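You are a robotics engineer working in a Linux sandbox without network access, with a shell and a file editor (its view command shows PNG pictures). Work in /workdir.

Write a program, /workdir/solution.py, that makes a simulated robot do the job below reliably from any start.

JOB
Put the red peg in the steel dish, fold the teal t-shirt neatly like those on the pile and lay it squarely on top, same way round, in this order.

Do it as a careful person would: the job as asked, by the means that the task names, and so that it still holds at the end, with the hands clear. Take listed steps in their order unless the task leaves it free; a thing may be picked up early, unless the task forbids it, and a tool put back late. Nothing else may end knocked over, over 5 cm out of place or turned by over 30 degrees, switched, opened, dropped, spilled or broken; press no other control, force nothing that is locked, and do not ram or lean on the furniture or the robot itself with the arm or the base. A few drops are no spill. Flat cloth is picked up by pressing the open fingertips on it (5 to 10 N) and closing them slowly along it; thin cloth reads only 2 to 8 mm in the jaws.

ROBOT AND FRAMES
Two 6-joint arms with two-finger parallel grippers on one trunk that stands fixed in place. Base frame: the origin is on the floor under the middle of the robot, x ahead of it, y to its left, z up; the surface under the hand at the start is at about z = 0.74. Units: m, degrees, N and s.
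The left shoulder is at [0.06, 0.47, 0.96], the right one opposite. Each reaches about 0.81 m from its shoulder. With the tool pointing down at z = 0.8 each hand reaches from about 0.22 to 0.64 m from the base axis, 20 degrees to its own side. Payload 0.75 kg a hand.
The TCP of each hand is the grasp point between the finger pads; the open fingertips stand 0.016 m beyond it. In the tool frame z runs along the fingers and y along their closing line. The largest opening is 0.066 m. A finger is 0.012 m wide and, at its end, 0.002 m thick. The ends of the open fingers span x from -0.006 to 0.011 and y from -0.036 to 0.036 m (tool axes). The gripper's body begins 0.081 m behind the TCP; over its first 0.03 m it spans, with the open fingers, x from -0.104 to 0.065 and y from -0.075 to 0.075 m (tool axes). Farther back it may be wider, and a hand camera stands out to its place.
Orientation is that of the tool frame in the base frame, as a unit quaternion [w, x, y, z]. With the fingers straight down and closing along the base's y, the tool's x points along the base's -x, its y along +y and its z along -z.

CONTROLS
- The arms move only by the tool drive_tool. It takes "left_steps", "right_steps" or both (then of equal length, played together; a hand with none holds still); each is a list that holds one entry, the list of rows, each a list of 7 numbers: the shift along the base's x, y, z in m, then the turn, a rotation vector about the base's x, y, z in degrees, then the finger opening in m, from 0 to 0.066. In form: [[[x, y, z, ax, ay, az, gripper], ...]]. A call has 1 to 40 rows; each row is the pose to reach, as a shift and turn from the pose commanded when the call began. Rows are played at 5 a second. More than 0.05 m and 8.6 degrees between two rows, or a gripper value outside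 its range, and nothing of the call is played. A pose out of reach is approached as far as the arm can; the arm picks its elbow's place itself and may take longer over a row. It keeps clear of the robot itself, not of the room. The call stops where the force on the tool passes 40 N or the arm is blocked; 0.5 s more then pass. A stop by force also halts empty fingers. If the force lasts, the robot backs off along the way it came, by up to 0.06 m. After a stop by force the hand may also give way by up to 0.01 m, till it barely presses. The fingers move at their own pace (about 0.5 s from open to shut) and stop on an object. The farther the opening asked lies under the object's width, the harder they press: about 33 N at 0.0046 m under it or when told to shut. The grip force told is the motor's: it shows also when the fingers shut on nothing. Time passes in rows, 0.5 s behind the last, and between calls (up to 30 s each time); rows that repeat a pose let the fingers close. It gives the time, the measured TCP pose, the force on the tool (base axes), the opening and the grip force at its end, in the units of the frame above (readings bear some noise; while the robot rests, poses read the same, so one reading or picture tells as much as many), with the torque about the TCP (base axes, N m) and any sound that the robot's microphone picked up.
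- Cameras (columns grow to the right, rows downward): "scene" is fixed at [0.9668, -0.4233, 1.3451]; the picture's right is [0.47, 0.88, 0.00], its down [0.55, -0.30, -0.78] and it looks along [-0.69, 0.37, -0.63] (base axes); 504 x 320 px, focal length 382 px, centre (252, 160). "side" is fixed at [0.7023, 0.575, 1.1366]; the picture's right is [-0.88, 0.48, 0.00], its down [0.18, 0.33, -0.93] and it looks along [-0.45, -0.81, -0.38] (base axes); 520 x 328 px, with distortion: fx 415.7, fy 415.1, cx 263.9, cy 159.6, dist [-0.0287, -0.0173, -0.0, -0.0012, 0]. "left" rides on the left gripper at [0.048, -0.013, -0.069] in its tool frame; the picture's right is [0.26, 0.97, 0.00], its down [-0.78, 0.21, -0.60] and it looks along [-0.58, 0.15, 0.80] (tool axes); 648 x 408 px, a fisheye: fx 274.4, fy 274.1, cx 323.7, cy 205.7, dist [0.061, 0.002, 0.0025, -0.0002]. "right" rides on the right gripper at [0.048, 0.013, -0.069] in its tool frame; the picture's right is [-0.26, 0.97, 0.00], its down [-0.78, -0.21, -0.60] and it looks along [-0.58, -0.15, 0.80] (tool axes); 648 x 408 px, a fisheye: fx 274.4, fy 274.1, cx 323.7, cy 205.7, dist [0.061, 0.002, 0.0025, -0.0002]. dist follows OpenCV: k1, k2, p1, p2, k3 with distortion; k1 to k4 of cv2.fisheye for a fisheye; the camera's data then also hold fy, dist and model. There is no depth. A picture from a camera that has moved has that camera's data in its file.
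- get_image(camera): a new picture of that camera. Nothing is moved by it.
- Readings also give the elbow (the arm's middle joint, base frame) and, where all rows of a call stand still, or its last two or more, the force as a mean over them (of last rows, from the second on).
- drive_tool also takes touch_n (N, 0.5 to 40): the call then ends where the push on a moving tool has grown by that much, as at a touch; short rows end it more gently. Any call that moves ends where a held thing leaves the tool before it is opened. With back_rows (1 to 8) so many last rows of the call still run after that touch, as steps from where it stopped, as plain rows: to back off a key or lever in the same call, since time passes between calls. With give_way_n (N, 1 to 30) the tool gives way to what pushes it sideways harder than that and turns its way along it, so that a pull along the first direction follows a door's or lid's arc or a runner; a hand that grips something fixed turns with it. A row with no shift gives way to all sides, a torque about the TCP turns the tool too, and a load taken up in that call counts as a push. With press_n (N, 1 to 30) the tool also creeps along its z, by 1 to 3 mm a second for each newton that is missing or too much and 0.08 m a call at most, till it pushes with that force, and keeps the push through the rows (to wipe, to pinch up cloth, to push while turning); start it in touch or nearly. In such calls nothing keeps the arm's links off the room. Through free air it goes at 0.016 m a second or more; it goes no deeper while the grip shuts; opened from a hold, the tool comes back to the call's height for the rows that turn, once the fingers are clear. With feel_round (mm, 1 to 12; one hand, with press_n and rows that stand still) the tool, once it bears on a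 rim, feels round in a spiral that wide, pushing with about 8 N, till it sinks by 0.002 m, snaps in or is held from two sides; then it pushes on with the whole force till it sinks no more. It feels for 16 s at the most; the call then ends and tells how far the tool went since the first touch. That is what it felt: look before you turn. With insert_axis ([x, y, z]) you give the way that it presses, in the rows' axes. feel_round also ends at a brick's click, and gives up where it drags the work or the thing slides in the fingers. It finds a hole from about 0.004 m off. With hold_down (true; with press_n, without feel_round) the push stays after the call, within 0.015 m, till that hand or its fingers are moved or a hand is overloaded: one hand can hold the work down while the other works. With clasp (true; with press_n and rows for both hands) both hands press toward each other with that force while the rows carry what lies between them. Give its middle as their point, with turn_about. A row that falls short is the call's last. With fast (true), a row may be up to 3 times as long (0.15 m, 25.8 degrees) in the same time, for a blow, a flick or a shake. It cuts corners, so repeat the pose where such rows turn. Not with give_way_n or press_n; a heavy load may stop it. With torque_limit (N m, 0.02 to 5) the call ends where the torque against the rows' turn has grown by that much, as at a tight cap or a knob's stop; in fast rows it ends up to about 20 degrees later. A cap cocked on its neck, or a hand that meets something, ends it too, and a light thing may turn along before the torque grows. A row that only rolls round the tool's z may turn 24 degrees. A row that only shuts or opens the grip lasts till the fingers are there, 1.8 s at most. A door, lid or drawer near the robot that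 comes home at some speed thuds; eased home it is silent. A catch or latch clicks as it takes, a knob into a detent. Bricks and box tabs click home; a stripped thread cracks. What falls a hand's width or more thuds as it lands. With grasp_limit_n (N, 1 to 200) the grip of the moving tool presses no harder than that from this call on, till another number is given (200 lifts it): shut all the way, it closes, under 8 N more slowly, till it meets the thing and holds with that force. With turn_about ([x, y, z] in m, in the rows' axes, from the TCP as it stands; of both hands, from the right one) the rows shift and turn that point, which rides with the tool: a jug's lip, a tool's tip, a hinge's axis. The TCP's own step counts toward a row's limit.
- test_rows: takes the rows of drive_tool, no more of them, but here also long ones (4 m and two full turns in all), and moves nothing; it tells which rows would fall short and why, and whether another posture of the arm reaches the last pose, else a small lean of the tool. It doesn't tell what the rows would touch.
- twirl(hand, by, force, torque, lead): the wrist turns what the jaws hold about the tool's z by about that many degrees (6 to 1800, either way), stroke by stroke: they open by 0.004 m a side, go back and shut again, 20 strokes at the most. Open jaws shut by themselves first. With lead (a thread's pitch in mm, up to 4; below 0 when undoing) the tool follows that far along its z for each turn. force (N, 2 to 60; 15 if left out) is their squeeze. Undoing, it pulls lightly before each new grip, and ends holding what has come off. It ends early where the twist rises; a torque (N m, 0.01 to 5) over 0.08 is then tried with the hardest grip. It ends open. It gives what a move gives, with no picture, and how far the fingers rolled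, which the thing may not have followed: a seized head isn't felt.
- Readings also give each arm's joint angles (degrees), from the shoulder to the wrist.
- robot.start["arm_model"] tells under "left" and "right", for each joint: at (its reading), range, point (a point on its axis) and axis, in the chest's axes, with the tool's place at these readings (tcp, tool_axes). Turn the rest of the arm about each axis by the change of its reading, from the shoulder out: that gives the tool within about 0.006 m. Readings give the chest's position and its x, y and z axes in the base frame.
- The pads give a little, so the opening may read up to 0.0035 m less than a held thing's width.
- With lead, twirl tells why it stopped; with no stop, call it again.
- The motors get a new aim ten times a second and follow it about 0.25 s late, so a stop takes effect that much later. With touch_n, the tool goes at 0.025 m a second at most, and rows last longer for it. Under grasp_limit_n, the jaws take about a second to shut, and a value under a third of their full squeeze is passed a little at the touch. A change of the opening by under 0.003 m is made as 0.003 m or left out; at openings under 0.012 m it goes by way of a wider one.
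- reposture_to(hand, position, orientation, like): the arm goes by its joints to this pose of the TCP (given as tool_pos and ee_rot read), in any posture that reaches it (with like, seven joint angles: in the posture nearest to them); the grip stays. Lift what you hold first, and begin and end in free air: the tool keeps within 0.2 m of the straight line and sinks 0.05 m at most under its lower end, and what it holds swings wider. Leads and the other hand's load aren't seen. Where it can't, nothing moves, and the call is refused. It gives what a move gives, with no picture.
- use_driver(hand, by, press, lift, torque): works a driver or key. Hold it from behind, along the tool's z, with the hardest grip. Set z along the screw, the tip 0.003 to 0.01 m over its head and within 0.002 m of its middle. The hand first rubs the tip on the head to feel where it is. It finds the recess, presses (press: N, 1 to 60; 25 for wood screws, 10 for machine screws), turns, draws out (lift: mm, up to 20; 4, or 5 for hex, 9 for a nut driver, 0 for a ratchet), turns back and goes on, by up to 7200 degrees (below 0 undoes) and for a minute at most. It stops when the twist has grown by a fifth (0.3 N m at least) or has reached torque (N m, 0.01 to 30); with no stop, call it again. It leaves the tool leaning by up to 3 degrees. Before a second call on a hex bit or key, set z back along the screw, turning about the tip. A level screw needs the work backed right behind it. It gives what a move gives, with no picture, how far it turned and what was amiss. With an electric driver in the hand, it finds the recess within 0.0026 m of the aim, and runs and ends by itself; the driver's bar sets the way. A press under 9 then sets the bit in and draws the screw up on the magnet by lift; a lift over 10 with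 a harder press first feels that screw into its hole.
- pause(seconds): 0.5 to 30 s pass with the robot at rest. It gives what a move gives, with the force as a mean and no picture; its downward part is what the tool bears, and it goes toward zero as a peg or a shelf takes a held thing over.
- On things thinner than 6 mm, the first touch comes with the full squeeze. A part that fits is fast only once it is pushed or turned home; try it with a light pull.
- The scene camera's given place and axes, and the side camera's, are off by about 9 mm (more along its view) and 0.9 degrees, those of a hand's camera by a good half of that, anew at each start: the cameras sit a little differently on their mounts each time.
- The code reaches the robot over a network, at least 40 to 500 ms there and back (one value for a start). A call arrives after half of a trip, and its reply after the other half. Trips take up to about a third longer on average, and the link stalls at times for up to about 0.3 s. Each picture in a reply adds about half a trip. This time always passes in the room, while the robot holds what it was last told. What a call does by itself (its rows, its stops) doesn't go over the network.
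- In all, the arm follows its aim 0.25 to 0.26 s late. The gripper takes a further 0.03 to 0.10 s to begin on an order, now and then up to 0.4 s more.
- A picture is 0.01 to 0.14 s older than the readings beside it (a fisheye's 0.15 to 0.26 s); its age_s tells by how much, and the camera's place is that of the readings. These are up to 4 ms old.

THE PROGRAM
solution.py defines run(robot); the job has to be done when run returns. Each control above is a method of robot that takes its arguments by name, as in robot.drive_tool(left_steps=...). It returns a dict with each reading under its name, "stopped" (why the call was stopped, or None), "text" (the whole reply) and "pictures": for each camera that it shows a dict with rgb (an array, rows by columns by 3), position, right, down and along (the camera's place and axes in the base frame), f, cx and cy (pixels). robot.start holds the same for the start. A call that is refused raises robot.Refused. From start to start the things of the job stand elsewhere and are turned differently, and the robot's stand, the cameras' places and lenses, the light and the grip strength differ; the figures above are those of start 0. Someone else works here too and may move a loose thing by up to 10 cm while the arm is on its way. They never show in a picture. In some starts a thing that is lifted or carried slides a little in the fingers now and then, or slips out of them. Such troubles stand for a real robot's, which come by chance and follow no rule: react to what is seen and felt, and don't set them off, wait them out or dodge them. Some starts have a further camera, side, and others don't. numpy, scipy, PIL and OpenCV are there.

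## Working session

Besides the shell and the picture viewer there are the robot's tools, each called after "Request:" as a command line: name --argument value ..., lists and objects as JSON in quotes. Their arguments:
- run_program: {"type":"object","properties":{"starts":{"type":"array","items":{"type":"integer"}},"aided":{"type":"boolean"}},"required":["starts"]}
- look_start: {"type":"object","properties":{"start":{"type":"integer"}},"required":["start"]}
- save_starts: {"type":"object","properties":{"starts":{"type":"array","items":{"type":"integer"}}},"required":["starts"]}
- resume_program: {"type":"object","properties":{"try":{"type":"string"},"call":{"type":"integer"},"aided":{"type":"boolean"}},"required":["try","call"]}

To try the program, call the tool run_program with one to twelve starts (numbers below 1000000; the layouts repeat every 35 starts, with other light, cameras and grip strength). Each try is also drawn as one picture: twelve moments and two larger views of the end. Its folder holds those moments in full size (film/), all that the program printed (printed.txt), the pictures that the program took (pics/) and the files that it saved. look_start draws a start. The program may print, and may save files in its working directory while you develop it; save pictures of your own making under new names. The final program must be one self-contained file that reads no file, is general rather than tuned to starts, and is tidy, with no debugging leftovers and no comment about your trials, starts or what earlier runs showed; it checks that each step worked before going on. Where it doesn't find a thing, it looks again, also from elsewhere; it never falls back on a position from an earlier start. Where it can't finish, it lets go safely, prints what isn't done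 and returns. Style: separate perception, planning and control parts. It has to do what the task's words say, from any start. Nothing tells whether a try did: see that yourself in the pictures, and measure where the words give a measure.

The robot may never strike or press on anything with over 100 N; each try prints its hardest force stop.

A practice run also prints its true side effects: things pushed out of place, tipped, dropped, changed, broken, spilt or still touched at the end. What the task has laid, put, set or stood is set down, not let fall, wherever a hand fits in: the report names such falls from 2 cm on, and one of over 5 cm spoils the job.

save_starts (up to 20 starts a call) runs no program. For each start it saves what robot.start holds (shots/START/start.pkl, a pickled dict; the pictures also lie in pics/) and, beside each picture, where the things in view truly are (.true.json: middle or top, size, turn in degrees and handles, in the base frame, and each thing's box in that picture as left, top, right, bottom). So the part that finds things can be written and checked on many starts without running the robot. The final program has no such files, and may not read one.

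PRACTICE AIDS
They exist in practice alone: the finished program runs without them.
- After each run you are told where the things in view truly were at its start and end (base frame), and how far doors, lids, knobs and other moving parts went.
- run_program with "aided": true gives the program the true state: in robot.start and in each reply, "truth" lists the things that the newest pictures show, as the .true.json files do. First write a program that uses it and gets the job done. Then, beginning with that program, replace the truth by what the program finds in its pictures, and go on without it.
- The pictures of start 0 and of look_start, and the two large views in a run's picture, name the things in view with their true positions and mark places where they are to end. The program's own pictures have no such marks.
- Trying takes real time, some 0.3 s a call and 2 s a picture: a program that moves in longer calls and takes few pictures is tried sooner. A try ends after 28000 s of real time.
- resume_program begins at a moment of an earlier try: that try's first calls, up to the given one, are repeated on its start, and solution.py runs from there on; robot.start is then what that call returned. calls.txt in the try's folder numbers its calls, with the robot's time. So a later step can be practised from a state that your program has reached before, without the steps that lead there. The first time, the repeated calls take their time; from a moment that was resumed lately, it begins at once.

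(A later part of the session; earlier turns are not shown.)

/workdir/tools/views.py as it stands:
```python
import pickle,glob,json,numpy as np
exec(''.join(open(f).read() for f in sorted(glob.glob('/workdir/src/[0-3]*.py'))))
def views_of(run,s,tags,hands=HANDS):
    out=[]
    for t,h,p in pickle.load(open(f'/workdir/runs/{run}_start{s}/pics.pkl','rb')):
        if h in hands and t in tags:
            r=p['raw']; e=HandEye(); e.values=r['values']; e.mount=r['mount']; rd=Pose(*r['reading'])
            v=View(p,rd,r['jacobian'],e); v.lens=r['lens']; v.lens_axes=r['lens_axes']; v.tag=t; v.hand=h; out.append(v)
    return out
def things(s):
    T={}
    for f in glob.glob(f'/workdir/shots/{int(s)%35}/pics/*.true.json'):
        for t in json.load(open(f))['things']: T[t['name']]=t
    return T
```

Request:
run_program --starts '[0,1,2,3,4,5,6,7,8,9,10,11]' --aided true

```text
start 0: the program ran to its end; ended at 377 s after 205 calls; force stops 1, the hardest at 40 N; side effects: none; picture: runs/020_start0/film.png
truly, at the start (base frame, m): red peg middle [0.318, -0.205, 0.748], turned -177.0 degrees; tee dish top [0.56, -0.35, 0.744], turned -90.0 degrees; teal t-shirt middle [0.492, 0.151, 0.742], its own corners (two of the hem, then the upper outer ends) [[0.312, -0.07, 0.742], [0.225, 0.252, 0.742], [0.537, 0.425, 0.743], [0.668, -0.062, 0.743]], the middle of its top edge [0.688, 0.204, 0.742], 100% lying open; folded orange t-shirt middle [0.345, -0.433, 0.792], turned -87.0 degrees; folded yellow t-shirt middle [0.358, -0.431, 0.771], turned -86.0 degrees; steel dish middle [0.56, -0.35, 0.754], turned -90.0 degrees; folded red t-shirt middle [0.351, -0.428, 0.75], turned -89.0 degrees; red peg box middle [0.43, -0.605, 0.755], turned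 -3.0 degrees; yellow laundry soap middle [0.295, -0.605, 0.755], turned 3.0 degrees; green starch box middle [0.42, -0.7, 0.756], turned 1.0 degrees; purple whitener bottle middle [0.53, -0.71, 0.775], turned -90.0 degrees
truly, at the end (base frame, m): red peg middle [0.552, -0.353, 0.752], turned 88.0 degrees; tee dish top [0.558, -0.351, 0.744], turned -90.0 degrees; teal t-shirt middle [0.332, -0.372, 0.789], its own corners (two of the hem, then the upper outer ends) [[0.437, -0.324, 0.789], [0.447, -0.478, 0.821], [0.355, -0.336, 0.746], [0.271, -0.326, 0.756]], the middle of its top edge [0.295, -0.266, 0.744], 33% lying open; folded orange t-shirt middle [0.348, -0.448, 0.792], turned -87.0 degrees; folded yellow t-shirt middle [0.361, -0.445, 0.771], turned -87.0 degrees; steel dish middle [0.558, -0.351, 0.754], turned -90.0 degrees; folded red t-shirt middle [0.357, -0.441, 0.75], turned -87.0 degrees; green key cap middle [0.37, 0.485, 0.75], turned 180.0 degrees; silver key cap middle [0.295, 0.485, 0.75], turned 180.0 degrees; silver key cap middle [0.37, 0.54, 0.75], turned 180.0 degrees; silver key cap middle [0.295, 0.54, 0.75], turned 180.0 degrees; black display block middle [0.465, 0.54, 0.746], turned -90.0 degrees; red peg box middle [0.43, -0.605, 0.755], turned -3.0 degrees; yellow laundry soap middle [0.295, -0.605, 0.755], turned 3.0 degrees; silver key cap middle [0.37, 0.595, 0.75], turned 180.0 degrees; red key cap middle [0.295, 0.595, 0.75], turned 180.0 degrees
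truly, parts that move: brown carton left wall turns from 90 (shut) to 0 (open) degrees: 2 at the start, 2 to 2 on the way, 2 at the end; brown carton left bottom flap turns from 90 (shut) to 0 (open) degrees: 0 at the start, 0 to 0 on the way, 0 at the end; brown carton left top flap turns from 90 (shut) to 0 (open) degrees: 0 at the start, 0 to 0 on the way, 0 at the end; brown carton front top flap turns from 90 (shut) to 0 (open) degrees: 0 at the start, 0 to 0 on the way, 0 at the end

start 1: the program ran to its end; ended at 294 s after 201 calls; force stops 0; side effects: none; picture: runs/020_start1/film.png
truly, at the start (base frame, m): red peg middle [0.264, -0.159, 0.748], turned -177.0 degrees; tee dish top [0.56, -0.35, 0.744], turned -90.0 degrees; teal t-shirt middle [0.465, 0.13, 0.742], its own corners (two of the hem, then the upper outer ends) [[0.257, -0.065, 0.742], [0.214, 0.265, 0.742], [0.547, 0.395, 0.743], [0.611, -0.106, 0.743]], the middle of its top edge [0.666, 0.156, 0.742], 100% lying open; folded orange t-shirt middle [0.358, -0.343, 0.792], turned -92.0 degrees; folded yellow t-shirt middle [0.369, -0.346, 0.771], turned -91.0 degrees; folded red t-shirt middle [0.362, -0.342, 0.75], turned -93.0 degrees; steel dish middle [0.56, -0.35, 0.754], turned -90.0 degrees; red peg box middle [0.43, -0.605, 0.755], turned -3.0 degrees; yellow laundry soap middle [0.295, -0.605, 0.755], turned 3.0 degrees
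truly, at the end (base frame, m): red peg middle [0.555, -0.356, 0.752], turned 93.0 degrees; tee dish top [0.559, -0.35, 0.744], turned -90.0 degrees; teal t-shirt middle [0.344, -0.278, 0.787], its own corners (two of the hem, then the upper outer ends) [[0.458, -0.263, 0.812], [0.441, -0.451, 0.808], [0.313, -0.238, 0.756], [0.274, -0.219, 0.764]], the middle of its top edge [0.297, -0.158, 0.742], 35% lying open; folded orange t-shirt middle [0.375, -0.357, 0.792], turned -82.0 degrees; folded yellow t-shirt middle [0.388, -0.349, 0.771], turned -85.0 degrees; folded red t-shirt middle [0.384, -0.349, 0.75], turned -86.0 degrees; steel dish middle [0.559, -0.35, 0.754], turned -90.0 degrees; green key cap middle [0.37, 0.485, 0.75], turned 180.0 degrees; silver key cap middle [0.295, 0.485, 0.75], turned 180.0 degrees; silver key cap middle [0.37, 0.54, 0.75], turned 180.0 degrees; silver key cap middle [0.295, 0.54, 0.75], turned 180.0 degrees; black display block middle [0.465, 0.54, 0.746], turned -90.0 degrees
truly, parts that move: brown carton left wall turns from 90 (shut) to 0 (open) degrees: 2 at the start, 2 to 2 on the way, 2 at the end; brown carton left bottom flap turns from 90 (shut) to 0 (open) degrees: 0 at the start, 0 to 0 on the way, 0 at the end; brown carton left top flap turns from 90 (shut) to 0 (open) degrees: 0 at the start, 0 to 0 on the way, 0 at the end

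start 2: the program ran to its end; ended at 302 s after 205 calls; force stops 1, the hardest at 40 N; side effects: none; picture: runs/020_start2/film.png
truly, at the start (base frame, m): red peg middle [0.306, -0.18, 0.748], turned 37.0 degrees; tee dish top [0.56, -0.35, 0.744], turned -90.0 degrees; teal t-shirt middle [0.471, 0.111, 0.742], its own corners (two of the hem, then the upper outer ends) [[0.265, -0.086, 0.742], [0.219, 0.243, 0.742], [0.55, 0.377, 0.743], [0.62, -0.123, 0.743]], the middle of its top edge [0.672, 0.139, 0.742], 100% lying open; folded orange t-shirt middle [0.347, -0.411, 0.792], turned -90.0 degrees; folded yellow t-shirt middle [0.36, -0.412, 0.771], turned -89.0 degrees; steel dish middle [0.56, -0.35, 0.754], turned -90.0 degrees; folded red t-shirt middle [0.351, -0.409, 0.75], turned -91.0 degrees; red peg box middle [0.43, -0.605, 0.755], turned -3.0 degrees; yellow laundry soap middle [0.295, -0.605, 0.755], turned 3.0 degrees; green starch box middle [0.42, -0.7, 0.756], turned 1.0 degrees; purple whitener bottle middle [0.53, -0.71, 0.775], turned -90.0 degrees
truly, at the end (base frame, m): red peg middle [0.549, -0.355, 0.752], turned -92.0 degrees; tee dish top [0.56, -0.35, 0.744], turned -90.0 degrees; teal t-shirt middle [0.307, -0.325, 0.776], its own corners (two of the hem, then the upper outer ends) [[0.405, -0.271, 0.742], [0.405, -0.458, 0.817], [0.277, -0.256, 0.749], [0.325, -0.291, 0.748]], the middle of its top edge [0.266, -0.224, 0.742], 30% lying open; folded orange t-shirt middle [0.37, -0.417, 0.792], turned -80.0 degrees; folded yellow t-shirt middle [0.382, -0.41, 0.771], turned -80.0 degrees; folded red t-shirt middle [0.376, -0.408, 0.75], turned -80.0 degrees; steel dish middle [0.56, -0.35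, 0.754], turned -90.0 degrees; green key cap middle [0.37, 0.485, 0.75], turned 180.0 degrees; silver key cap middle [0.295, 0.485, 0.75], turned 180.0 degrees; silver key cap middle [0.37, 0.54, 0.75], turned 180.0 degrees; silver key cap middle [0.295, 0.54, 0.75], turned 180.0 degrees; black display block middle [0.465, 0.54, 0.746], turned -90.0 degrees; silver key cap middle [0.37, 0.595, 0.75], turned 180.0 degrees; red key cap middle [0.295, 0.595, 0.75], turned 180.0 degrees; red peg box middle [0.43, -0.605, 0.755], turned -3.0 degrees
truly, parts that move: brown carton left wall turns from 90 (shut) to 0 (open) degrees: 2 at the start, 2 to 2 on the way, 2 at the end; brown carton left bottom flap turns from 90 (shut) to 0 (open) degrees: 0 at the start, 0 to 0 on the way, 0 at the end; brown carton left top flap turns from 90 (shut) to 0 (open) degrees: 0 at the start, 0 to 0 on the way, 0 at the end

start 3: the program ran to its end; ended at 313 s after 213 calls; force stops 2, the hardest at 40 N; side effects: none; picture: runs/020_start3/film.png
truly, at the start (base frame, m): red peg middle [0.437, -0.194, 0.748], turned 38.0 degrees; tee dish top [0.56, -0.35, 0.744], turned -90.0 degrees; teal t-shirt middle [0.517, 0.13, 0.742], its own corners (two of the hem, then the upper outer ends) [[0.31, -0.066, 0.742], [0.265, 0.264, 0.742], [0.597, 0.395, 0.743], [0.665, -0.105, 0.743]], the middle of its top edge [0.718, 0.157, 0.742], 100% lying open; folded orange t-shirt middle [0.342, -0.424, 0.792], turned -88.0 degrees; folded yellow t-shirt middle [0.355, -0.423, 0.771], turned -87.0 degrees; folded red t-shirt middle [0.347, -0.42, 0.75], turned -90.0 degrees; steel dish middle [0.56, -0.35, 0.754], turned -90.0 degrees
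truly, at the end (base frame, m): red peg middle [0.555, -0.359, 0.752], turned -89.0 degrees; tee dish top [0.56, -0.35, 0.744], turned -90.0 degrees; teal t-shirt middle [0.329, -0.432, 0.817], its own corners (two of the hem, then the upper outer ends) [[0.43, -0.346, 0.821], [0.413, -0.497, 0.822], [0.322, -0.403, 0.83], [0.331, -0.329, 0.783]], the middle of its top edge [0.312, -0.517, 0.833], 31% lying open; folded orange t-shirt middle [0.357, -0.42, 0.792], turned -90.0 degrees; folded yellow t-shirt middle [0.37, -0.42, 0.771], turned -89.0 degrees; folded red t-shirt middle [0.365, -0.421, 0.75], turned -90.0 degrees; steel dish middle [0.56, -0.35, 0.754], turned -90.0 degrees; green key cap middle [0.37, 0.485, 0.75], turned 180.0 degrees; silver key cap middle [0.295, 0.485, 0.75], turned 180.0 degrees; silver key cap middle [0.37, 0.54, 0.75], turned 180.0 degrees; silver key cap middle [0.295, 0.54, 0.75], turned 180.0 degrees; black display block middle [0.465, 0.54, 0.746], turned -90.0 degrees; silver key cap middle [0.37, 0.595, 0.75], turned 180.0 degrees; red peg box middle [0.43, -0.605, 0.755], turned -3.0 degrees; red key cap middle [0.295, 0.595, 0.75], turned 180.0 degrees; yellow laundry soap middle [0.295, -0.605, 0.755], turned 3.0 degrees
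truly, parts that move: brown carton left wall turns from 90 (shut) to 0 (open) degrees: 2 at the start, 2 to 2 on the way, 2 at the end; brown carton left bottom flap turns from 90 (shut) to 0 (open) degrees: 0 at the start, 0 to 0 on the way, 0 at the end; brown carton left top flap turns from 90 (shut) to 0 (open) degrees: 0 at the start, 0 to 0 on the way, 0 at the end

start 4: the program ran to its end; ended at 292 s after 203 calls; force stops 0; side effects: none; picture: runs/020_start4/film.png
truly, at the start (base frame, m): red peg middle [0.341, -0.177, 0.748], turned 46.0 degrees; tee dish top [0.51, -0.35, 0.744], turned -90.0 degrees; teal t-shirt middle [0.431, 0.15, 0.742], its own corners (two of the hem, then the upper outer ends) [[0.219, -0.041, 0.742], [0.183, 0.29, 0.742], [0.518, 0.413, 0.743], [0.573, -0.089, 0.743]], the middle of its top edge [0.633, 0.172, 0.742], 100% lying open; steel dish middle [0.51, -0.35, 0.754], turned -90.0 degrees; folded orange t-shirt middle [0.294, -0.401, 0.792], turned -92.0 degrees; red peg box middle [0.38, -0.605, 0.755], turned -3.0 degrees; folded yellow t-shirt middle [0.305, -0.403, 0.771], turned -91.0 degrees; folded red t-shirt middle [0.298, -0.4, 0.75], turned -93.0 degrees; purple whitener bottle middle [0.48, -0.71, 0.775], turned -90.0 degrees; green starch box middle [0.37, -0.7, 0.756], turned 1.0 degrees; yellow laundry soap middle [0.245, -0.605, 0.755], turned 3.0 degrees; blue detergent bar middle [0.24, -0.7, 0.753], turned -2.0 degrees; leaflet middle [0.714, -0.81, 0.873], turned -90.0 degrees
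truly, at the end (base frame, m): red peg middle [0.501, -0.358, 0.752], turned -88.0 degrees; tee dish top [0.508, -0.35, 0.744], turned -90.0 degrees; teal t-shirt middle [0.296, -0.327, 0.78], its own corners (two of the hem, then the upper outer ends) [[0.389, -0.273, 0.742], [0.353, -0.523, 0.81], [0.272, -0.275, 0.752], [0.23, -0.273, 0.75]], the middle of its top edge [0.263, -0.211, 0.742], 35% lying open; folded orange t-shirt middle [0.313, -0.416, 0.792], turned -85.0 degrees; folded yellow t-shirt middle [0.325, -0.41, 0.771], turned -84.0 degrees; folded red t-shirt middle [0.32, -0.409, 0.75], turned -85.0 degrees; steel dish middle [0.508, -0.35, 0.754], turned -90.0 degrees; green key cap middle [0.32, 0.485, 0.75], turned 180.0 degrees; silver key cap middle [0.245, 0.485, 0.75], turned 180.0 degrees; silver key cap middle [0.32, 0.54, 0.75], turned -180.0 degrees; black display block middle [0.415, 0.54, 0.746], turned -90.0 degrees; silver key cap middle [0.245, 0.54, 0.75], turned -180.0 degrees; silver key cap middle [0.32, 0.595, 0.75], turned 180.0 degrees; red key cap middle [0.245, 0.595, 0.75], turned 180.0 degrees
truly, parts that move: brown carton left wall turns from 90 (shut) to 0 (open) degrees: 2 at the start, 2 to 2 on the way, 2 at the end; brown carton left bottom flap turns from 90 (shut) to 0 (open) degrees: 0 at the start, 0 to 0 on the way, 0 at the end; brown carton left top flap turns from 90 (shut) to 0 (open) degrees: 0 at the start, 0 to 0 on the way, 0 at the end; brown carton front top flap turns from 90 (shut) to 0 (open) degrees: 0 at the start, 0 to 0 on the way, 0 at the end

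start 5: the program ran to its end; ended at 350 s after 201 calls; force stops 0; side effects: none; picture: runs/020_start5/film.png
truly, at the start (base frame, m): red peg middle [0.348, -0.059, 0.748], turned -24.0 degrees; tee dish top [0.51, -0.3, 0.744], turned -90.0 degrees; teal t-shirt middle [0.462, 0.195, 0.742], its own corners (two of the hem, then the upper outer ends) [[0.244, 0.011, 0.742], [0.218, 0.343, 0.742], [0.557, 0.456, 0.743], [0.596, -0.047, 0.743]], the middle of its top edge [0.664, 0.211, 0.742], 100% lying open; folded orange t-shirt middle [0.299, -0.359, 0.792], turned -96.0 degrees; folded yellow t-shirt middle [0.309, -0.365, 0.771], turned -95.0 degrees; folded red t-shirt middle [0.303, -0.361, 0.75], turned -97.0 degrees; steel dish middle [0.51, -0.3, 0.754], turned -90.0 degrees
truly, at the end (base frame, m): red peg middle [0.506, -0.306, 0.752], turned -90.0 degrees; tee dish top [0.512, -0.302, 0.744], turned -91.0 degrees; teal t-shirt middle [0.262, -0.276, 0.781], its own corners (two of the hem, then the upper outer ends) [[0.349, -0.258, 0.787], [0.343, -0.443, 0.817], [0.214, -0.202, 0.76], [0.251, -0.236, 0.75]], the middle of its top edge [0.213, -0.17, 0.742], 31% lying open; folded orange t-shirt middle [0.331, -0.372, 0.792], turned -79.0 degrees; folded yellow t-shirt middle [0.342, -0.363, 0.771], turned -78.0 degrees; folded red t-shirt middle [0.34, -0.357, 0.75], turned -78.0 degrees; steel dish middle [0.512, -0.302, 0.754], turned -91.0 degrees; green key cap middle [0.32, 0.535, 0.75], turned 180.0 degrees; silver key cap middle [0.245, 0.535, 0.75], turned 180.0 degrees; silver key cap middle [0.32, 0.59, 0.75], turned 180.0 degrees; black display block middle [0.415, 0.59, 0.746], turned -90.0 degrees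; silver key cap middle [0.245, 0.59, 0.75], turned 180.0 degrees; red peg box middle [0.38, -0.555, 0.755], turned -3.0 degrees; yellow laundry soap middle [0.245, -0.555, 0.755], turned 3.0 degrees
truly, parts that move: brown carton left wall turns from 90 (shut) to 0 (open) degrees: 2 at the start, 2 to 2 on the way, 2 at the end; brown carton left bottom flap turns from 90 (shut) to 0 (open) degrees: 0 at the start, 0 to 0 on the way, 0 at the end; brown carton left top flap turns from 90 (shut) to 0 (open) degrees: 0 at the start, 0 to 0 on the way, 0 at the end

start 6: the program ran to its end; ended at 305 s after 204 calls; force stops 1, the hardest at 40 N; side effects: none; picture: runs/020_start6/film.png
truly, at the start (base frame, m): red peg middle [0.283, -0.172, 0.748], turned -126.0 degrees; tee dish top [0.56, -0.35, 0.744], turned -90.0 degrees; teal t-shirt middle [0.493, 0.182, 0.742], its own corners (two of the hem, then the upper outer ends) [[0.288, -0.016, 0.742], [0.24, 0.314, 0.742], [0.571, 0.448, 0.743], [0.643, -0.052, 0.743]], the middle of its top edge [0.694, 0.211, 0.742], 100% lying open; folded orange t-shirt middle [0.343, -0.39, 0.792], turned -87.0 degrees; folded yellow t-shirt middle [0.356, -0.388, 0.771], turned -86.0 degrees; folded red t-shirt middle [0.349, -0.385, 0.75], turned -88.0 degrees; steel dish middle [0.56, -0.35, 0.754], turned -90.0 degrees; yellow laundry soap middle [0.295, -0.605, 0.755], turned 3.0 degrees; red peg box middle [0.43, -0.605, 0.755], turned -3.0 degrees
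truly, at the end (base frame, m): red peg middle [0.557, -0.355, 0.752], turned 88.0 degrees; tee dish top [0.56, -0.35, 0.744], turned -90.0 degrees; teal t-shirt middle [0.33, -0.306, 0.779], its own corners (two of the hem, then the upper outer ends) [[0.424, -0.245, 0.742], [0.417, -0.498, 0.805], [0.35, -0.263, 0.745], [0.255, -0.277, 0.757]], the middle of its top edge [0.282, -0.199, 0.742], 34% lying open; folded orange t-shirt middle [0.365, -0.4, 0.792], turned -77.0 degrees; folded yellow t-shirt middle [0.377, -0.391, 0.771], turned -78.0 degrees; folded red t-shirt middle [0.371, -0.39, 0.75], turned -80.0 degrees; steel dish middle [0.56, -0.35, 0.754], turned -90.0 degrees; green key cap middle [0.37, 0.485, 0.75], turned 180.0 degrees; silver key cap middle [0.295, 0.485, 0.75], turned 180.0 degrees; silver key cap middle [0.37, 0.54, 0.75], turned -180.0 degrees; silver key cap middle [0.295, 0.54, 0.75], turned -180.0 degrees; black display block middle [0.465, 0.54, 0.746], turned -90.0 degrees; silver key cap middle [0.37, 0.595, 0.75], turned 180.0 degrees; red key cap middle [0.295, 0.595, 0.75], turned 180.0 degrees
truly, parts that move: brown carton left wall turns from 90 (shut) to 0 (open) degrees: 2 at the start, 2 to 2 on the way, 2 at the end; brown carton left bottom flap turns from 90 (shut) to 0 (open) degrees: 0 at the start, 0 to 0 on the way, 0 at the end; brown carton left top flap turns from 90 (shut) to 0 (open) degrees: 0 at the start, 0 to 0 on the way, 0 at the end

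start 7: the program ran to its end; ended at 333 s after 204 calls; force stops 1, the hardest at 42 N; side effects: none; picture: runs/020_start7/film.png
truly, at the start (base frame, m): red peg middle [0.386, -0.184, 0.748], turned 26.0 degrees; tee dish top [0.51, -0.35, 0.744], turned -90.0 degrees; teal t-shirt middle [0.453, 0.11, 0.742], its own corners (two of the hem, then the upper outer ends) [[0.254, -0.095, 0.742], [0.196, 0.233, 0.742], [0.522, 0.378, 0.743], [0.61, -0.118, 0.743]], the middle of its top edge [0.653, 0.145, 0.742], 100% lying open; folded orange t-shirt middle [0.302, -0.422, 0.792], turned -91.0 degrees; folded yellow t-shirt middle [0.313, -0.425, 0.771], turned -90.0 degrees; steel dish middle [0.51, -0.35, 0.754], turned -90.0 degrees; folded red t-shirt middle [0.306, -0.421, 0.75], turned -93.0 degrees; red peg box middle [0.38, -0.605, 0.755], turned -3.0 degrees; yellow laundry soap middle [0.245, -0.605, 0.755], turned 3.0 degrees
truly, at the end (base frame, m): red peg middle [0.509, -0.357, 0.752], turned -89.0 degrees; tee dish top [0.512, -0.352, 0.744], turned -91.0 degrees; teal t-shirt middle [0.287, -0.345, 0.779], its own corners (two of the hem, then the upper outer ends) [[0.399, -0.282, 0.742], [0.393, -0.468, 0.828], [0.296, -0.295, 0.747], [0.261, -0.325, 0.751]], the middle of its top edge [0.238, -0.237, 0.743], 34% lying open; folded orange t-shirt middle [0.333, -0.427, 0.792], turned -77.0 degrees; folded yellow t-shirt middle [0.344, -0.42, 0.771], turned -76.0 degrees; folded red t-shirt middle [0.341, -0.418, 0.75], turned -77.0 degrees; steel dish middle [0.512, -0.352, 0.754], turned -91.0 degrees; green key cap middle [0.32, 0.485, 0.75], turned 180.0 degrees; silver key cap middle [0.245, 0.485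, 0.75], turned 180.0 degrees; silver key cap middle [0.32, 0.54, 0.75], turned 180.0 degrees; black display block middle [0.415, 0.54, 0.746], turned -90.0 degrees; silver key cap middle [0.245, 0.54, 0.75], turned 180.0 degrees; silver key cap middle [0.32, 0.595, 0.75], turned 180.0 degrees; red peg box middle [0.38, -0.605, 0.755], turned -3.0 degrees; yellow laundry soap middle [0.245, -0.605, 0.755], turned 3.0 degrees; red key cap middle [0.245, 0.595, 0.75], turned 180.0 degrees
truly, parts that move: brown carton left wall turns from 90 (shut) to 0 (open) degrees: 2 at the start, 2 to 2 on the way, 2 at the end; brown carton left bottom flap turns from 90 (shut) to 0 (open) degrees: 0 at the start, 0 to 0 on the way, 0 at the end; brown carton left top flap turns from 90 (shut) to 0 (open) degrees: 0 at the start, 0 to 0 on the way, 0 at the end; brown carton front bottom flap turns from 90 (shut) to 0 (open) degrees: 0 at the start, 0 to 0 on the way, 0 at the end

start 8: the program ran to its end; ended at 282 s after 206 calls; force stops 3, the hardest at 49 N; side effects: none; picture: runs/020_start8/film.png
truly, at the start (base frame, m): red peg middle [0.49, -0.211, 0.748], turned -106.0 degrees; tee dish top [0.56, -0.35, 0.744], turned -90.0 degrees; teal t-shirt middle [0.498, 0.147, 0.742], its own corners (two of the hem, then the upper outer ends) [[0.321, -0.077, 0.742], [0.23, 0.243, 0.742], [0.539, 0.421, 0.743], [0.677, -0.065, 0.743]], the middle of its top edge [0.693, 0.202, 0.742], 100% lying open; folded orange t-shirt middle [0.344, -0.417, 0.792], turned -94.0 degrees; folded yellow t-shirt middle [0.354, -0.422, 0.771], turned -93.0 degrees; folded red t-shirt middle [0.348, -0.418, 0.75], turned -95.0 degrees; steel dish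 middle [0.56, -0.35, 0.754], turned -90.0 degrees; red peg box middle [0.43, -0.605, 0.755], turned -3.0 degrees; yellow laundry soap middle [0.295, -0.605, 0.755], turned 3.0 degrees
truly, at the end (base frame, m): red peg middle [0.557, -0.357, 0.752], turned 92.0 degrees; tee dish top [0.558, -0.351, 0.744], turned -90.0 degrees; teal t-shirt middle [0.326, -0.342, 0.783], its own corners (two of the hem, then the upper outer ends) [[0.448, -0.289, 0.745], [0.425, -0.466, 0.819], [0.331, -0.298, 0.745], [0.267, -0.286, 0.772]], the middle of its top edge [0.28, -0.221, 0.742], 36% lying open; folded orange t-shirt middle [0.36, -0.432, 0.792], turned -86.0 degrees; folded yellow t-shirt middle [0.373, -0.428, 0.771], turned -88.0 degrees; folded red t-shirt middle [0.369, -0.423, 0.75], turned -89.0 degrees; steel dish middle [0.558, -0.351, 0.754], turned -90.0 degrees; green key cap middle [0.37, 0.485, 0.75], turned 180.0 degrees; silver key cap middle [0.295, 0.485, 0.75], turned 180.0 degrees; silver key cap middle [0.37, 0.54, 0.75], turned -180.0 degrees; silver key cap middle [0.295, 0.54, 0.75], turned -180.0 degrees; black display block middle [0.465, 0.54, 0.746], turned -90.0 degrees; silver key cap middle [0.37, 0.595, 0.75], turned 180.0 degrees; red peg box middle [0.43, -0.605, 0.755], turned -3.0 degrees; red key cap middle [0.295, 0.595, 0.75], turned 180.0 degrees; yellow laundry soap middle [0.295, -0.605, 0.755], turned 3.0 degrees
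truly, parts that move: brown carton left wall turns from 90 (shut) to 0 (open) degrees: 2 at the start, 2 to 2 on the way, 2 at the end; brown carton left bottom flap turns from 90 (shut) to 0 (open) degrees: 0 at the start, 0 to 0 on the way, 0 at the end; brown carton left top flap turns from 90 (shut) to 0 (open) degrees: 0 at the start, 0 to 0 on the way, 0 at the end

start 9: the program ran to its end; ended at 297 s after 209 calls; force stops 0; side effects: none; picture: runs/020_start9/film.png
truly, at the start (base frame, m): red peg middle [0.332, -0.154, 0.748], turned -148.0 degrees; tee dish top [0.51, -0.3, 0.744], turned -90.0 degrees; teal t-shirt middle [0.438, 0.18, 0.742], its own corners (two of the hem, then the upper outer ends) [[0.222, -0.006, 0.742], [0.193, 0.326, 0.742], [0.531, 0.442, 0.743], [0.574, -0.061, 0.743]], the middle of its top edge [0.64, 0.198, 0.742], 100% lying open; folded orange t-shirt middle [0.297, -0.328, 0.792], turned -95.0 degrees; folded yellow t-shirt middle [0.307, -0.334, 0.771], turned -94.0 degrees; folded red t-shirt middle [0.301, -0.33, 0.75], turned -97.0 degrees; steel dish middle [0.51, -0.3, 0.754], turned -90.0 degrees; red peg box middle [0.38, -0.555, 0.755], turned -3.0 degrees; yellow laundry soap middle [0.245, -0.555, 0.755], turned 3.0 degrees
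truly, at the end (base frame, m): red peg middle [0.508, -0.307, 0.752], turned 95.0 degrees; tee dish top [0.51, -0.3, 0.744], turned -90.0 degrees; teal t-shirt middle [0.282, -0.276, 0.802], its own corners (two of the hem, then the upper outer ends) [[0.328, -0.134, 0.752], [0.339, -0.171, 0.748], [0.306, -0.357, 0.803], [0.306, -0.248, 0.818]], the middle of its top edge [0.401, -0.316, 0.804], 32% lying open; folded orange t-shirt middle [0.304, -0.331, 0.792], turned -93.0 degrees; folded yellow t-shirt middle [0.315, -0.333, 0.771], turned -92.0 degrees; folded red t-shirt middle [0.31, -0.331, 0.75], turned -93.0 degrees; steel dish middle [0.51, -0.3, 0.754], turned -90.0 degrees; green key cap middle [0.32, 0.535, 0.75], turned 180.0 degrees; silver key cap middle [0.245, 0.535, 0.75], turned 180.0 degrees; silver key cap middle [0.32, 0.59, 0.75], turned 180.0 degrees; black display block middle [0.415, 0.59, 0.746], turned -90.0 degrees; silver key cap middle [0.245, 0.59, 0.75], turned 180.0 degrees
truly, parts that move: brown carton left wall turns from 90 (shut) to 0 (open) degrees: 2 at the start, 2 to 2 on the way, 2 at the end; brown carton left bottom flap turns from 90 (shut) to 0 (open) degrees: 0 at the start, 0 to 0 on the way, 0 at the end; brown carton left top flap turns from 90 (shut) to 0 (open) degrees: 0 at the start, 0 to 0 on the way, 0 at the end; brown carton front top flap turns from 90 (shut) to 0 (open) degrees: 0 at the start, 0 to 0 on the way, 0 at the end

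start 10: the program ran to its end; ended at 285 s after 201 calls; force stops 0; side effects: none; picture: runs/020_start10/film.png
truly, at the start (base frame, m): red peg middle [0.321, -0.154, 0.748], turned 130.0 degrees; tee dish top [0.51, -0.3, 0.744], turned -90.0 degrees; teal t-shirt middle [0.455, 0.173, 0.742], its own corners (two of the hem, then the upper outer ends) [[0.214, 0.022, 0.742], [0.235, 0.354, 0.742], [0.586, 0.418, 0.743], [0.554, -0.086, 0.743]], the middle of its top edge [0.658, 0.161, 0.742], 100% lying open; folded orange t-shirt middle [0.307, -0.352, 0.792], turned -90.0 degrees; folded yellow t-shirt middle [0.32, -0.353, 0.771], turned -89.0 degrees; folded red t-shirt middle [0.311, -0.35, 0.75], turned -91.0 degrees; steel dish middle [0.51, -0.3, 0.754], turned -90.0 degrees
truly, at the end (base frame, m): red peg middle [0.504, -0.301, 0.752], turned 92.0 degrees; tee dish top [0.51, -0.3, 0.744], turned -90.0 degrees; teal t-shirt middle [0.29, -0.274, 0.779], its own corners (two of the hem, then the upper outer ends) [[0.409, -0.201, 0.752], [0.394, -0.416, 0.824], [0.237, -0.207, 0.749], [0.314, -0.255, 0.75]], the middle of its top edge [0.253, -0.18, 0.742], 32% lying open; folded orange t-shirt middle [0.333, -0.364, 0.792], turned -79.0 degrees; folded yellow t-shirt middle [0.345, -0.358, 0.771], turned -78.0 degrees; folded red t-shirt middle [0.34, -0.355, 0.75], turned -79.0 degrees; steel dish middle [0.51, -0.3, 0.754], turned -90.0 degrees; green key cap middle [0.32, 0.535, 0.75], turned 180.0 degrees; silver key cap middle [0.245, 0.535, 0.75], turned 180.0 degrees; black display block middle [0.415, 0.59, 0.746], turned -90.0 degrees; silver key cap middle [0.245, 0.59, 0.75], turned 180.0 degrees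; red peg box middle [0.38, -0.555, 0.755], turned -3.0 degrees
truly, parts that move: brown carton left wall turns from 90 (shut) to 0 (open) degrees: 2 at the start, 2 to 2 on the way, 2 at the end; brown carton left bottom flap turns from 90 (shut) to 0 (open) degrees: 0 at the start, 0 to 0 on the way, 0 at the end; brown carton left top flap turns from 90 (shut) to 0 (open) degrees: 0 at the start, 0 to 0 on the way, 0 at the end; brown carton front top flap turns from 90 (shut) to 0 (open) degrees: 0 at the start, 0 to 0 on the way, 0 at the end

start 11: the program ran to its end; ended at 315 s after 204 calls; force stops 1, the hardest at 40 N; side effects: none; picture: runs/020_start11/film.png
truly, at the start (base frame, m): red peg middle [0.444, -0.211, 0.748], turned -60.0 degrees; tee dish top [0.56, -0.35, 0.744], turned -90.0 degrees; teal t-shirt middle [0.471, 0.111, 0.742], its own corners (two of the hem, then the upper outer ends) [[0.265, -0.086, 0.742], [0.219, 0.243, 0.742], [0.55, 0.377, 0.743], [0.62, -0.123, 0.743]], the middle of its top edge [0.672, 0.139, 0.742], 100% lying open; folded orange t-shirt middle [0.344, -0.411, 0.792], turned -87.0 degrees; folded yellow t-shirt middle [0.357, -0.41, 0.771], turned -86.0 degrees; folded red t-shirt middle [0.351, -0.407, 0.75], turned -89.0 degrees; steel dish middle [0.56, -0.35, 0.754], turned -90.0 degrees; red peg box middle [0.43, -0.605, 0.755], turned -3.0 degrees; yellow laundry soap middle [0.295, -0.605, 0.755], turned 3.0 degrees
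truly, at the end (base frame, m): red peg middle [0.556, -0.35, 0.752], turned -89.0 degrees; tee dish top [0.56, -0.35, 0.744], turned -90.0 degrees; teal t-shirt middle [0.335, -0.35, 0.781], its own corners (two of the hem, then the upper outer ends) [[0.433, -0.296, 0.742], [0.43, -0.47, 0.822], [0.365, -0.313, 0.748], [0.269, -0.31, 0.75]], the middle of its top edge [0.311, -0.24, 0.744], 34% lying open; folded orange t-shirt middle [0.355, -0.436, 0.792], turned -88.0 degrees; folded yellow t-shirt middle [0.368, -0.433, 0.771], turned -88.0 degrees; steel dish middle [0.56, -0.35, 0.754], turned -90.0 degrees; folded red t-shirt middle [0.364, -0.433, 0.75], turned -89.0 degrees; green key cap middle [0.37, 0.485, 0.75], turned 180.0 degrees; silver key cap middle [0.295, 0.485, 0.75], turned 180.0 degrees; silver key cap middle [0.37, 0.54, 0.75], turned 180.0 degrees; silver key cap middle [0.295, 0.54, 0.75], turned 180.0 degrees; black display block middle [0.465, 0.54, 0.746], turned -90.0 degrees; silver key cap middle [0.37, 0.595, 0.75], turned 180.0 degrees; red key cap middle [0.295, 0.595, 0.75], turned 180.0 degrees; red peg box middle [0.43, -0.605, 0.755], turned -3.0 degrees; yellow laundry soap middle [0.295, -0.605, 0.755], turned 3.0 degrees
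truly, parts that move: brown carton left wall turns from 90 (shut) to 0 (open) degrees: 2 at the start, 2 to 2 on the way, 2 at the end; brown carton left bottom flap turns from 90 (shut) to 0 (open) degrees: 0 at the start, 0 to 0 on the way, 0 at the end; brown carton left top flap turns from 90 (shut) to 0 (open) degrees: 0 at the start, 0 to 0 on the way, 0 at the end
```

```bash
cd /workdir; python3 tools/crop.py 020 0,2,3,6,9 6 260 "bundle:left:0:0.385,0.1,0.76,0.17" "bundle hover:left:0:0.28,0.16,0.76,0.08" "bundle pinch:left:0:0.3,0.16,0.75,0.07" "bundle hover:right:0:0.28,0.04,0.76,0.08" "bundle pinch:right:0:0.3,0.04,0.75,0.07" hanging:scene:0:0.36,0.1,0.88,0.2; for k in 0 1 2 3 4 5 6 7 8 9 10 11; do echo "-- $k"; awk '/^== bundle$/{f=1} /^== laying/{f=0} f' runs/020_start$k/log.txt | grep -E "local|MISS|w 0.0[01]|SHIRT" | cut -c1-150 | sed -n '1,5p'; done
```

```text
-- 0
  SHIRT [0.727 0.072] 175.1 {'left': [0.089, 0.097], 'right': [-0.065, -0.103], 'waist': [0.248, 0.241]} q 0.8
  local left [0. 1.]
  local right [ 0. -7.]
t=294.4 left tip [0.333 0.173 0.749] err [  6. -14.  -5.] dR [-1.7 -0.5 -0.6] F [-10.9   4.6  12.3] w 0.0055
t=294.4 right tip [0.315 0.038 0.745] err [-1. 14. -8.] dR [ 1.4 -0.7  0.4] F [-11.5 -17.2  11.7] w 0.0036
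-- 1
  SHIRT [0.725 0.074] 176.0 {'left': [0.091, 0.105], 'right': [-0.087, -0.094], 'waist': [0.236, 0.234]} q 0.94
  local left [-2. -2.]
  local right [-1. -5.]
t=231.2 left tip [0.318 0.155 0.75 ] err [  5. -16.  -4.] dR [-1.2 -0.7 -0.5] F [-12.    5.6  16. ] w 0.0043
t=231.2 right tip [0.304 0.032 0.749] err [-0. 16. -4.] dR [ 2.  -0.4  0.6] F [-11.3 -14.3  12.4] w 0.0056
-- 2
  SHIRT [0.721 0.026] 169.4 {'left': [0.071, 0.106], 'right': [-0.113, -0.101], 'waist': [0.244, 0.234]} q 0.97
  local left [-1.  4.]
  local right [-1. -1.]
t=237.1 left tip [0.341 0.162 0.753] err [  4. -13.  -1.] dR [-0.9 -0.6 -0.8] F [-13.    7.2  13.4] w 0.0025
t=237.1 right tip [0.312 0.036 0.751] err [ 1. 16. -2.] dR [ 1.8 -0.6  0.1] F [-11.5 -12.4  12. ] w 0.0051
-- 3
  SHIRT [0.727 0.086] 175.1 {'left': [0.115, 0.099], 'right': [-0.072, -0.09], 'waist': [0.24, 0.236]} q 0.94
  local left [ 1. -5.]
  local right [ -1. -10.]
t=236.9 left tip [0.331 0.173 0.755] err [  6. -13.   1.] dR [-1.4 -0.6 -0.6] F [-12.5   5.3  13.1] w 0.0041
  MISSED ['right']
-- 4
  SHIRT [0.722 0.073] 175.2 {'left': [0.108, 0.094], 'right': [-0.081, -0.094], 'waist': [0.232, 0.229]} q 0.92
  local left [2. 3.]
  local right [-1. -5.]
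t=228.9 left tip [0.323 0.171 0.751] err [  4. -14.  -3.] dR [-1.5 -0.7 -0.7] F [-10.7   5.7  15.7] w 0.0038
t=228.9 right tip [0.303 0.04  0.749] err [-2. 13. -3.] dR [ 1.4 -0.4  0.4] F [-10.1 -15.4  10.8] w 0.0048
-- 5
  SHIRT [0.711 0.119] 184.3 {'left': [0.094, 0.094], 'right': [-0.074, -0.109], 'waist': [0.229, 0.237]} q 0.74
  local left [ 3. -2.]
  local right [  0. -13.]
t=273.4 left tip [0.304 0.16  0.75 ] err [  3. -17.  -5.] dR [-1.9 -0.3 -0.7] F [-11.8   5.8  11.7] w 0.0022
t=273.4 right tip [0.307 0.013 0.745] err [-3. 10. -8.] dR [ 1.3 -0.4  0.3] F [-11.4 -18.   11.3] w 0.003
-- 6
  SHIRT [0.717 0.064] 174.5 {'left': [0.097, 0.091], 'right': [-0.077, -0.102], 'waist': [0.235, 0.229]} q 0.92
  local left [-1.  5.]
  local right [-2. -5.]
t=239.3 left tip [0.319 0.173 0.747] err [  2. -15.  -7.] dR [-1.2 -0.4 -0.9] F [-13.1   6.4  14.5] w 0.0061
t=239.3 right tip [0.299 0.039 0.745] err [-5. 14. -7.] dR [ 1.4 -0.7  1.2] F [-11.5 -15.7  11.8] w 0.0064
-- 7
  SHIRT [0.721 0.083] 176.6 {'left': [0.106, 0.096], 'right': [-0.086, -0.097], 'waist': [0.236, 0.239]} q 0.88
  local left [-1.  6.]
  local right [-2. -4.]
t=258.6 left tip [0.318 0.174 0.753] err [  3. -15.  -2.] dR [-1.2 -0.5 -0.9] F [-11.7   3.8  13.5] w 0.0059
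t=258.6 right tip [0.301 0.042 0.75 ] err [-5. 15. -3.] dR [ 1.8 -0.3  0.6] F [-11.8 -15.4  12. ] w 0.0062
-- 8
  SHIRT [0.724 0.056] 171.8 {'left': [0.091, 0.122], 'right': [-0.088, -0.092], 'waist': [0.242, 0.23]} q 0.95
  local left [-5. -3.]
  local right [-5. -5.]
t=221.7 left tip [0.326 0.155 0.751] err [  2. -14.  -3.] dR [-1.3 -0.5 -0.8] F [-12.6   6.1  15. ] w 0.0063
t=221.7 right tip [0.305 0.03  0.75 ] err [-0. 12. -3.] dR [ 1.7 -0.5  0.3] F [-10.4 -13.6  11.1] w 0.0045
-- 9
  SHIRT [0.714 0.074] 175.3 {'left': [0.091, 0.087], 'right': [-0.085, -0.085], 'waist': [0.225, 0.194]} q 0.93
  local left [ 5. -0.]
  local right [-0. -3.]
t=235.6 left tip [0.315 0.17  0.748] err [ -4. -10.  -6.] dR [-0.6  0.6 -0.9] F [-8.8  3.9 14.3] w 0.0019
t=235.6 right tip [0.302 0.041 0.743] err [ -1.  14. -10.] dR [ 1.3 -0.7  0.5] F [ -9.3 -14.4  10.7] w 0.0019
-- 10
  SHIRT [0.735 0.044] 171.3 {'left': [0.089, 0.091], 'right': [-0.102, -0.103], 'waist': [0.253, 0.243]} q 0.79
  local left [ 1. -8.]
  local right [-13.  -5.]
t=223.4 left tip [0.346 0.166 0.756] err [  6. -14.   1.] dR [-1.6 -0.7 -0.7] F [-9.4  3.7 13.9] w 0.004
t=223.4 right tip [0.304 0.048 0.744] err [ 1. 19. -8.] dR [2.4 0.3 0.1] F [-10.  -14.8  13. ] w 0.0036
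-- 11
  SHIRT [0.728 0.083] 176.6 {'left': [0.111, 0.099], 'right': [-0.09, -0.098], 'waist': [0.234, 0.239]} q 0.91
  local left [ 1. -4.]
  local right [ 1. -9.]
t=247.1 left tip [0.323 0.167 0.754] err [  2. -10.   0.] dR [-0.9 -0.2 -0.5] F [-11.2   3.1  16.7] w 0.0054
t=247.1 right tip [0.312 0.036 0.749] err [-1. 14. -4.] dR [ 2.  -0.3  0.3] F [-10.5 -15.3  11.3] w 0.007
```

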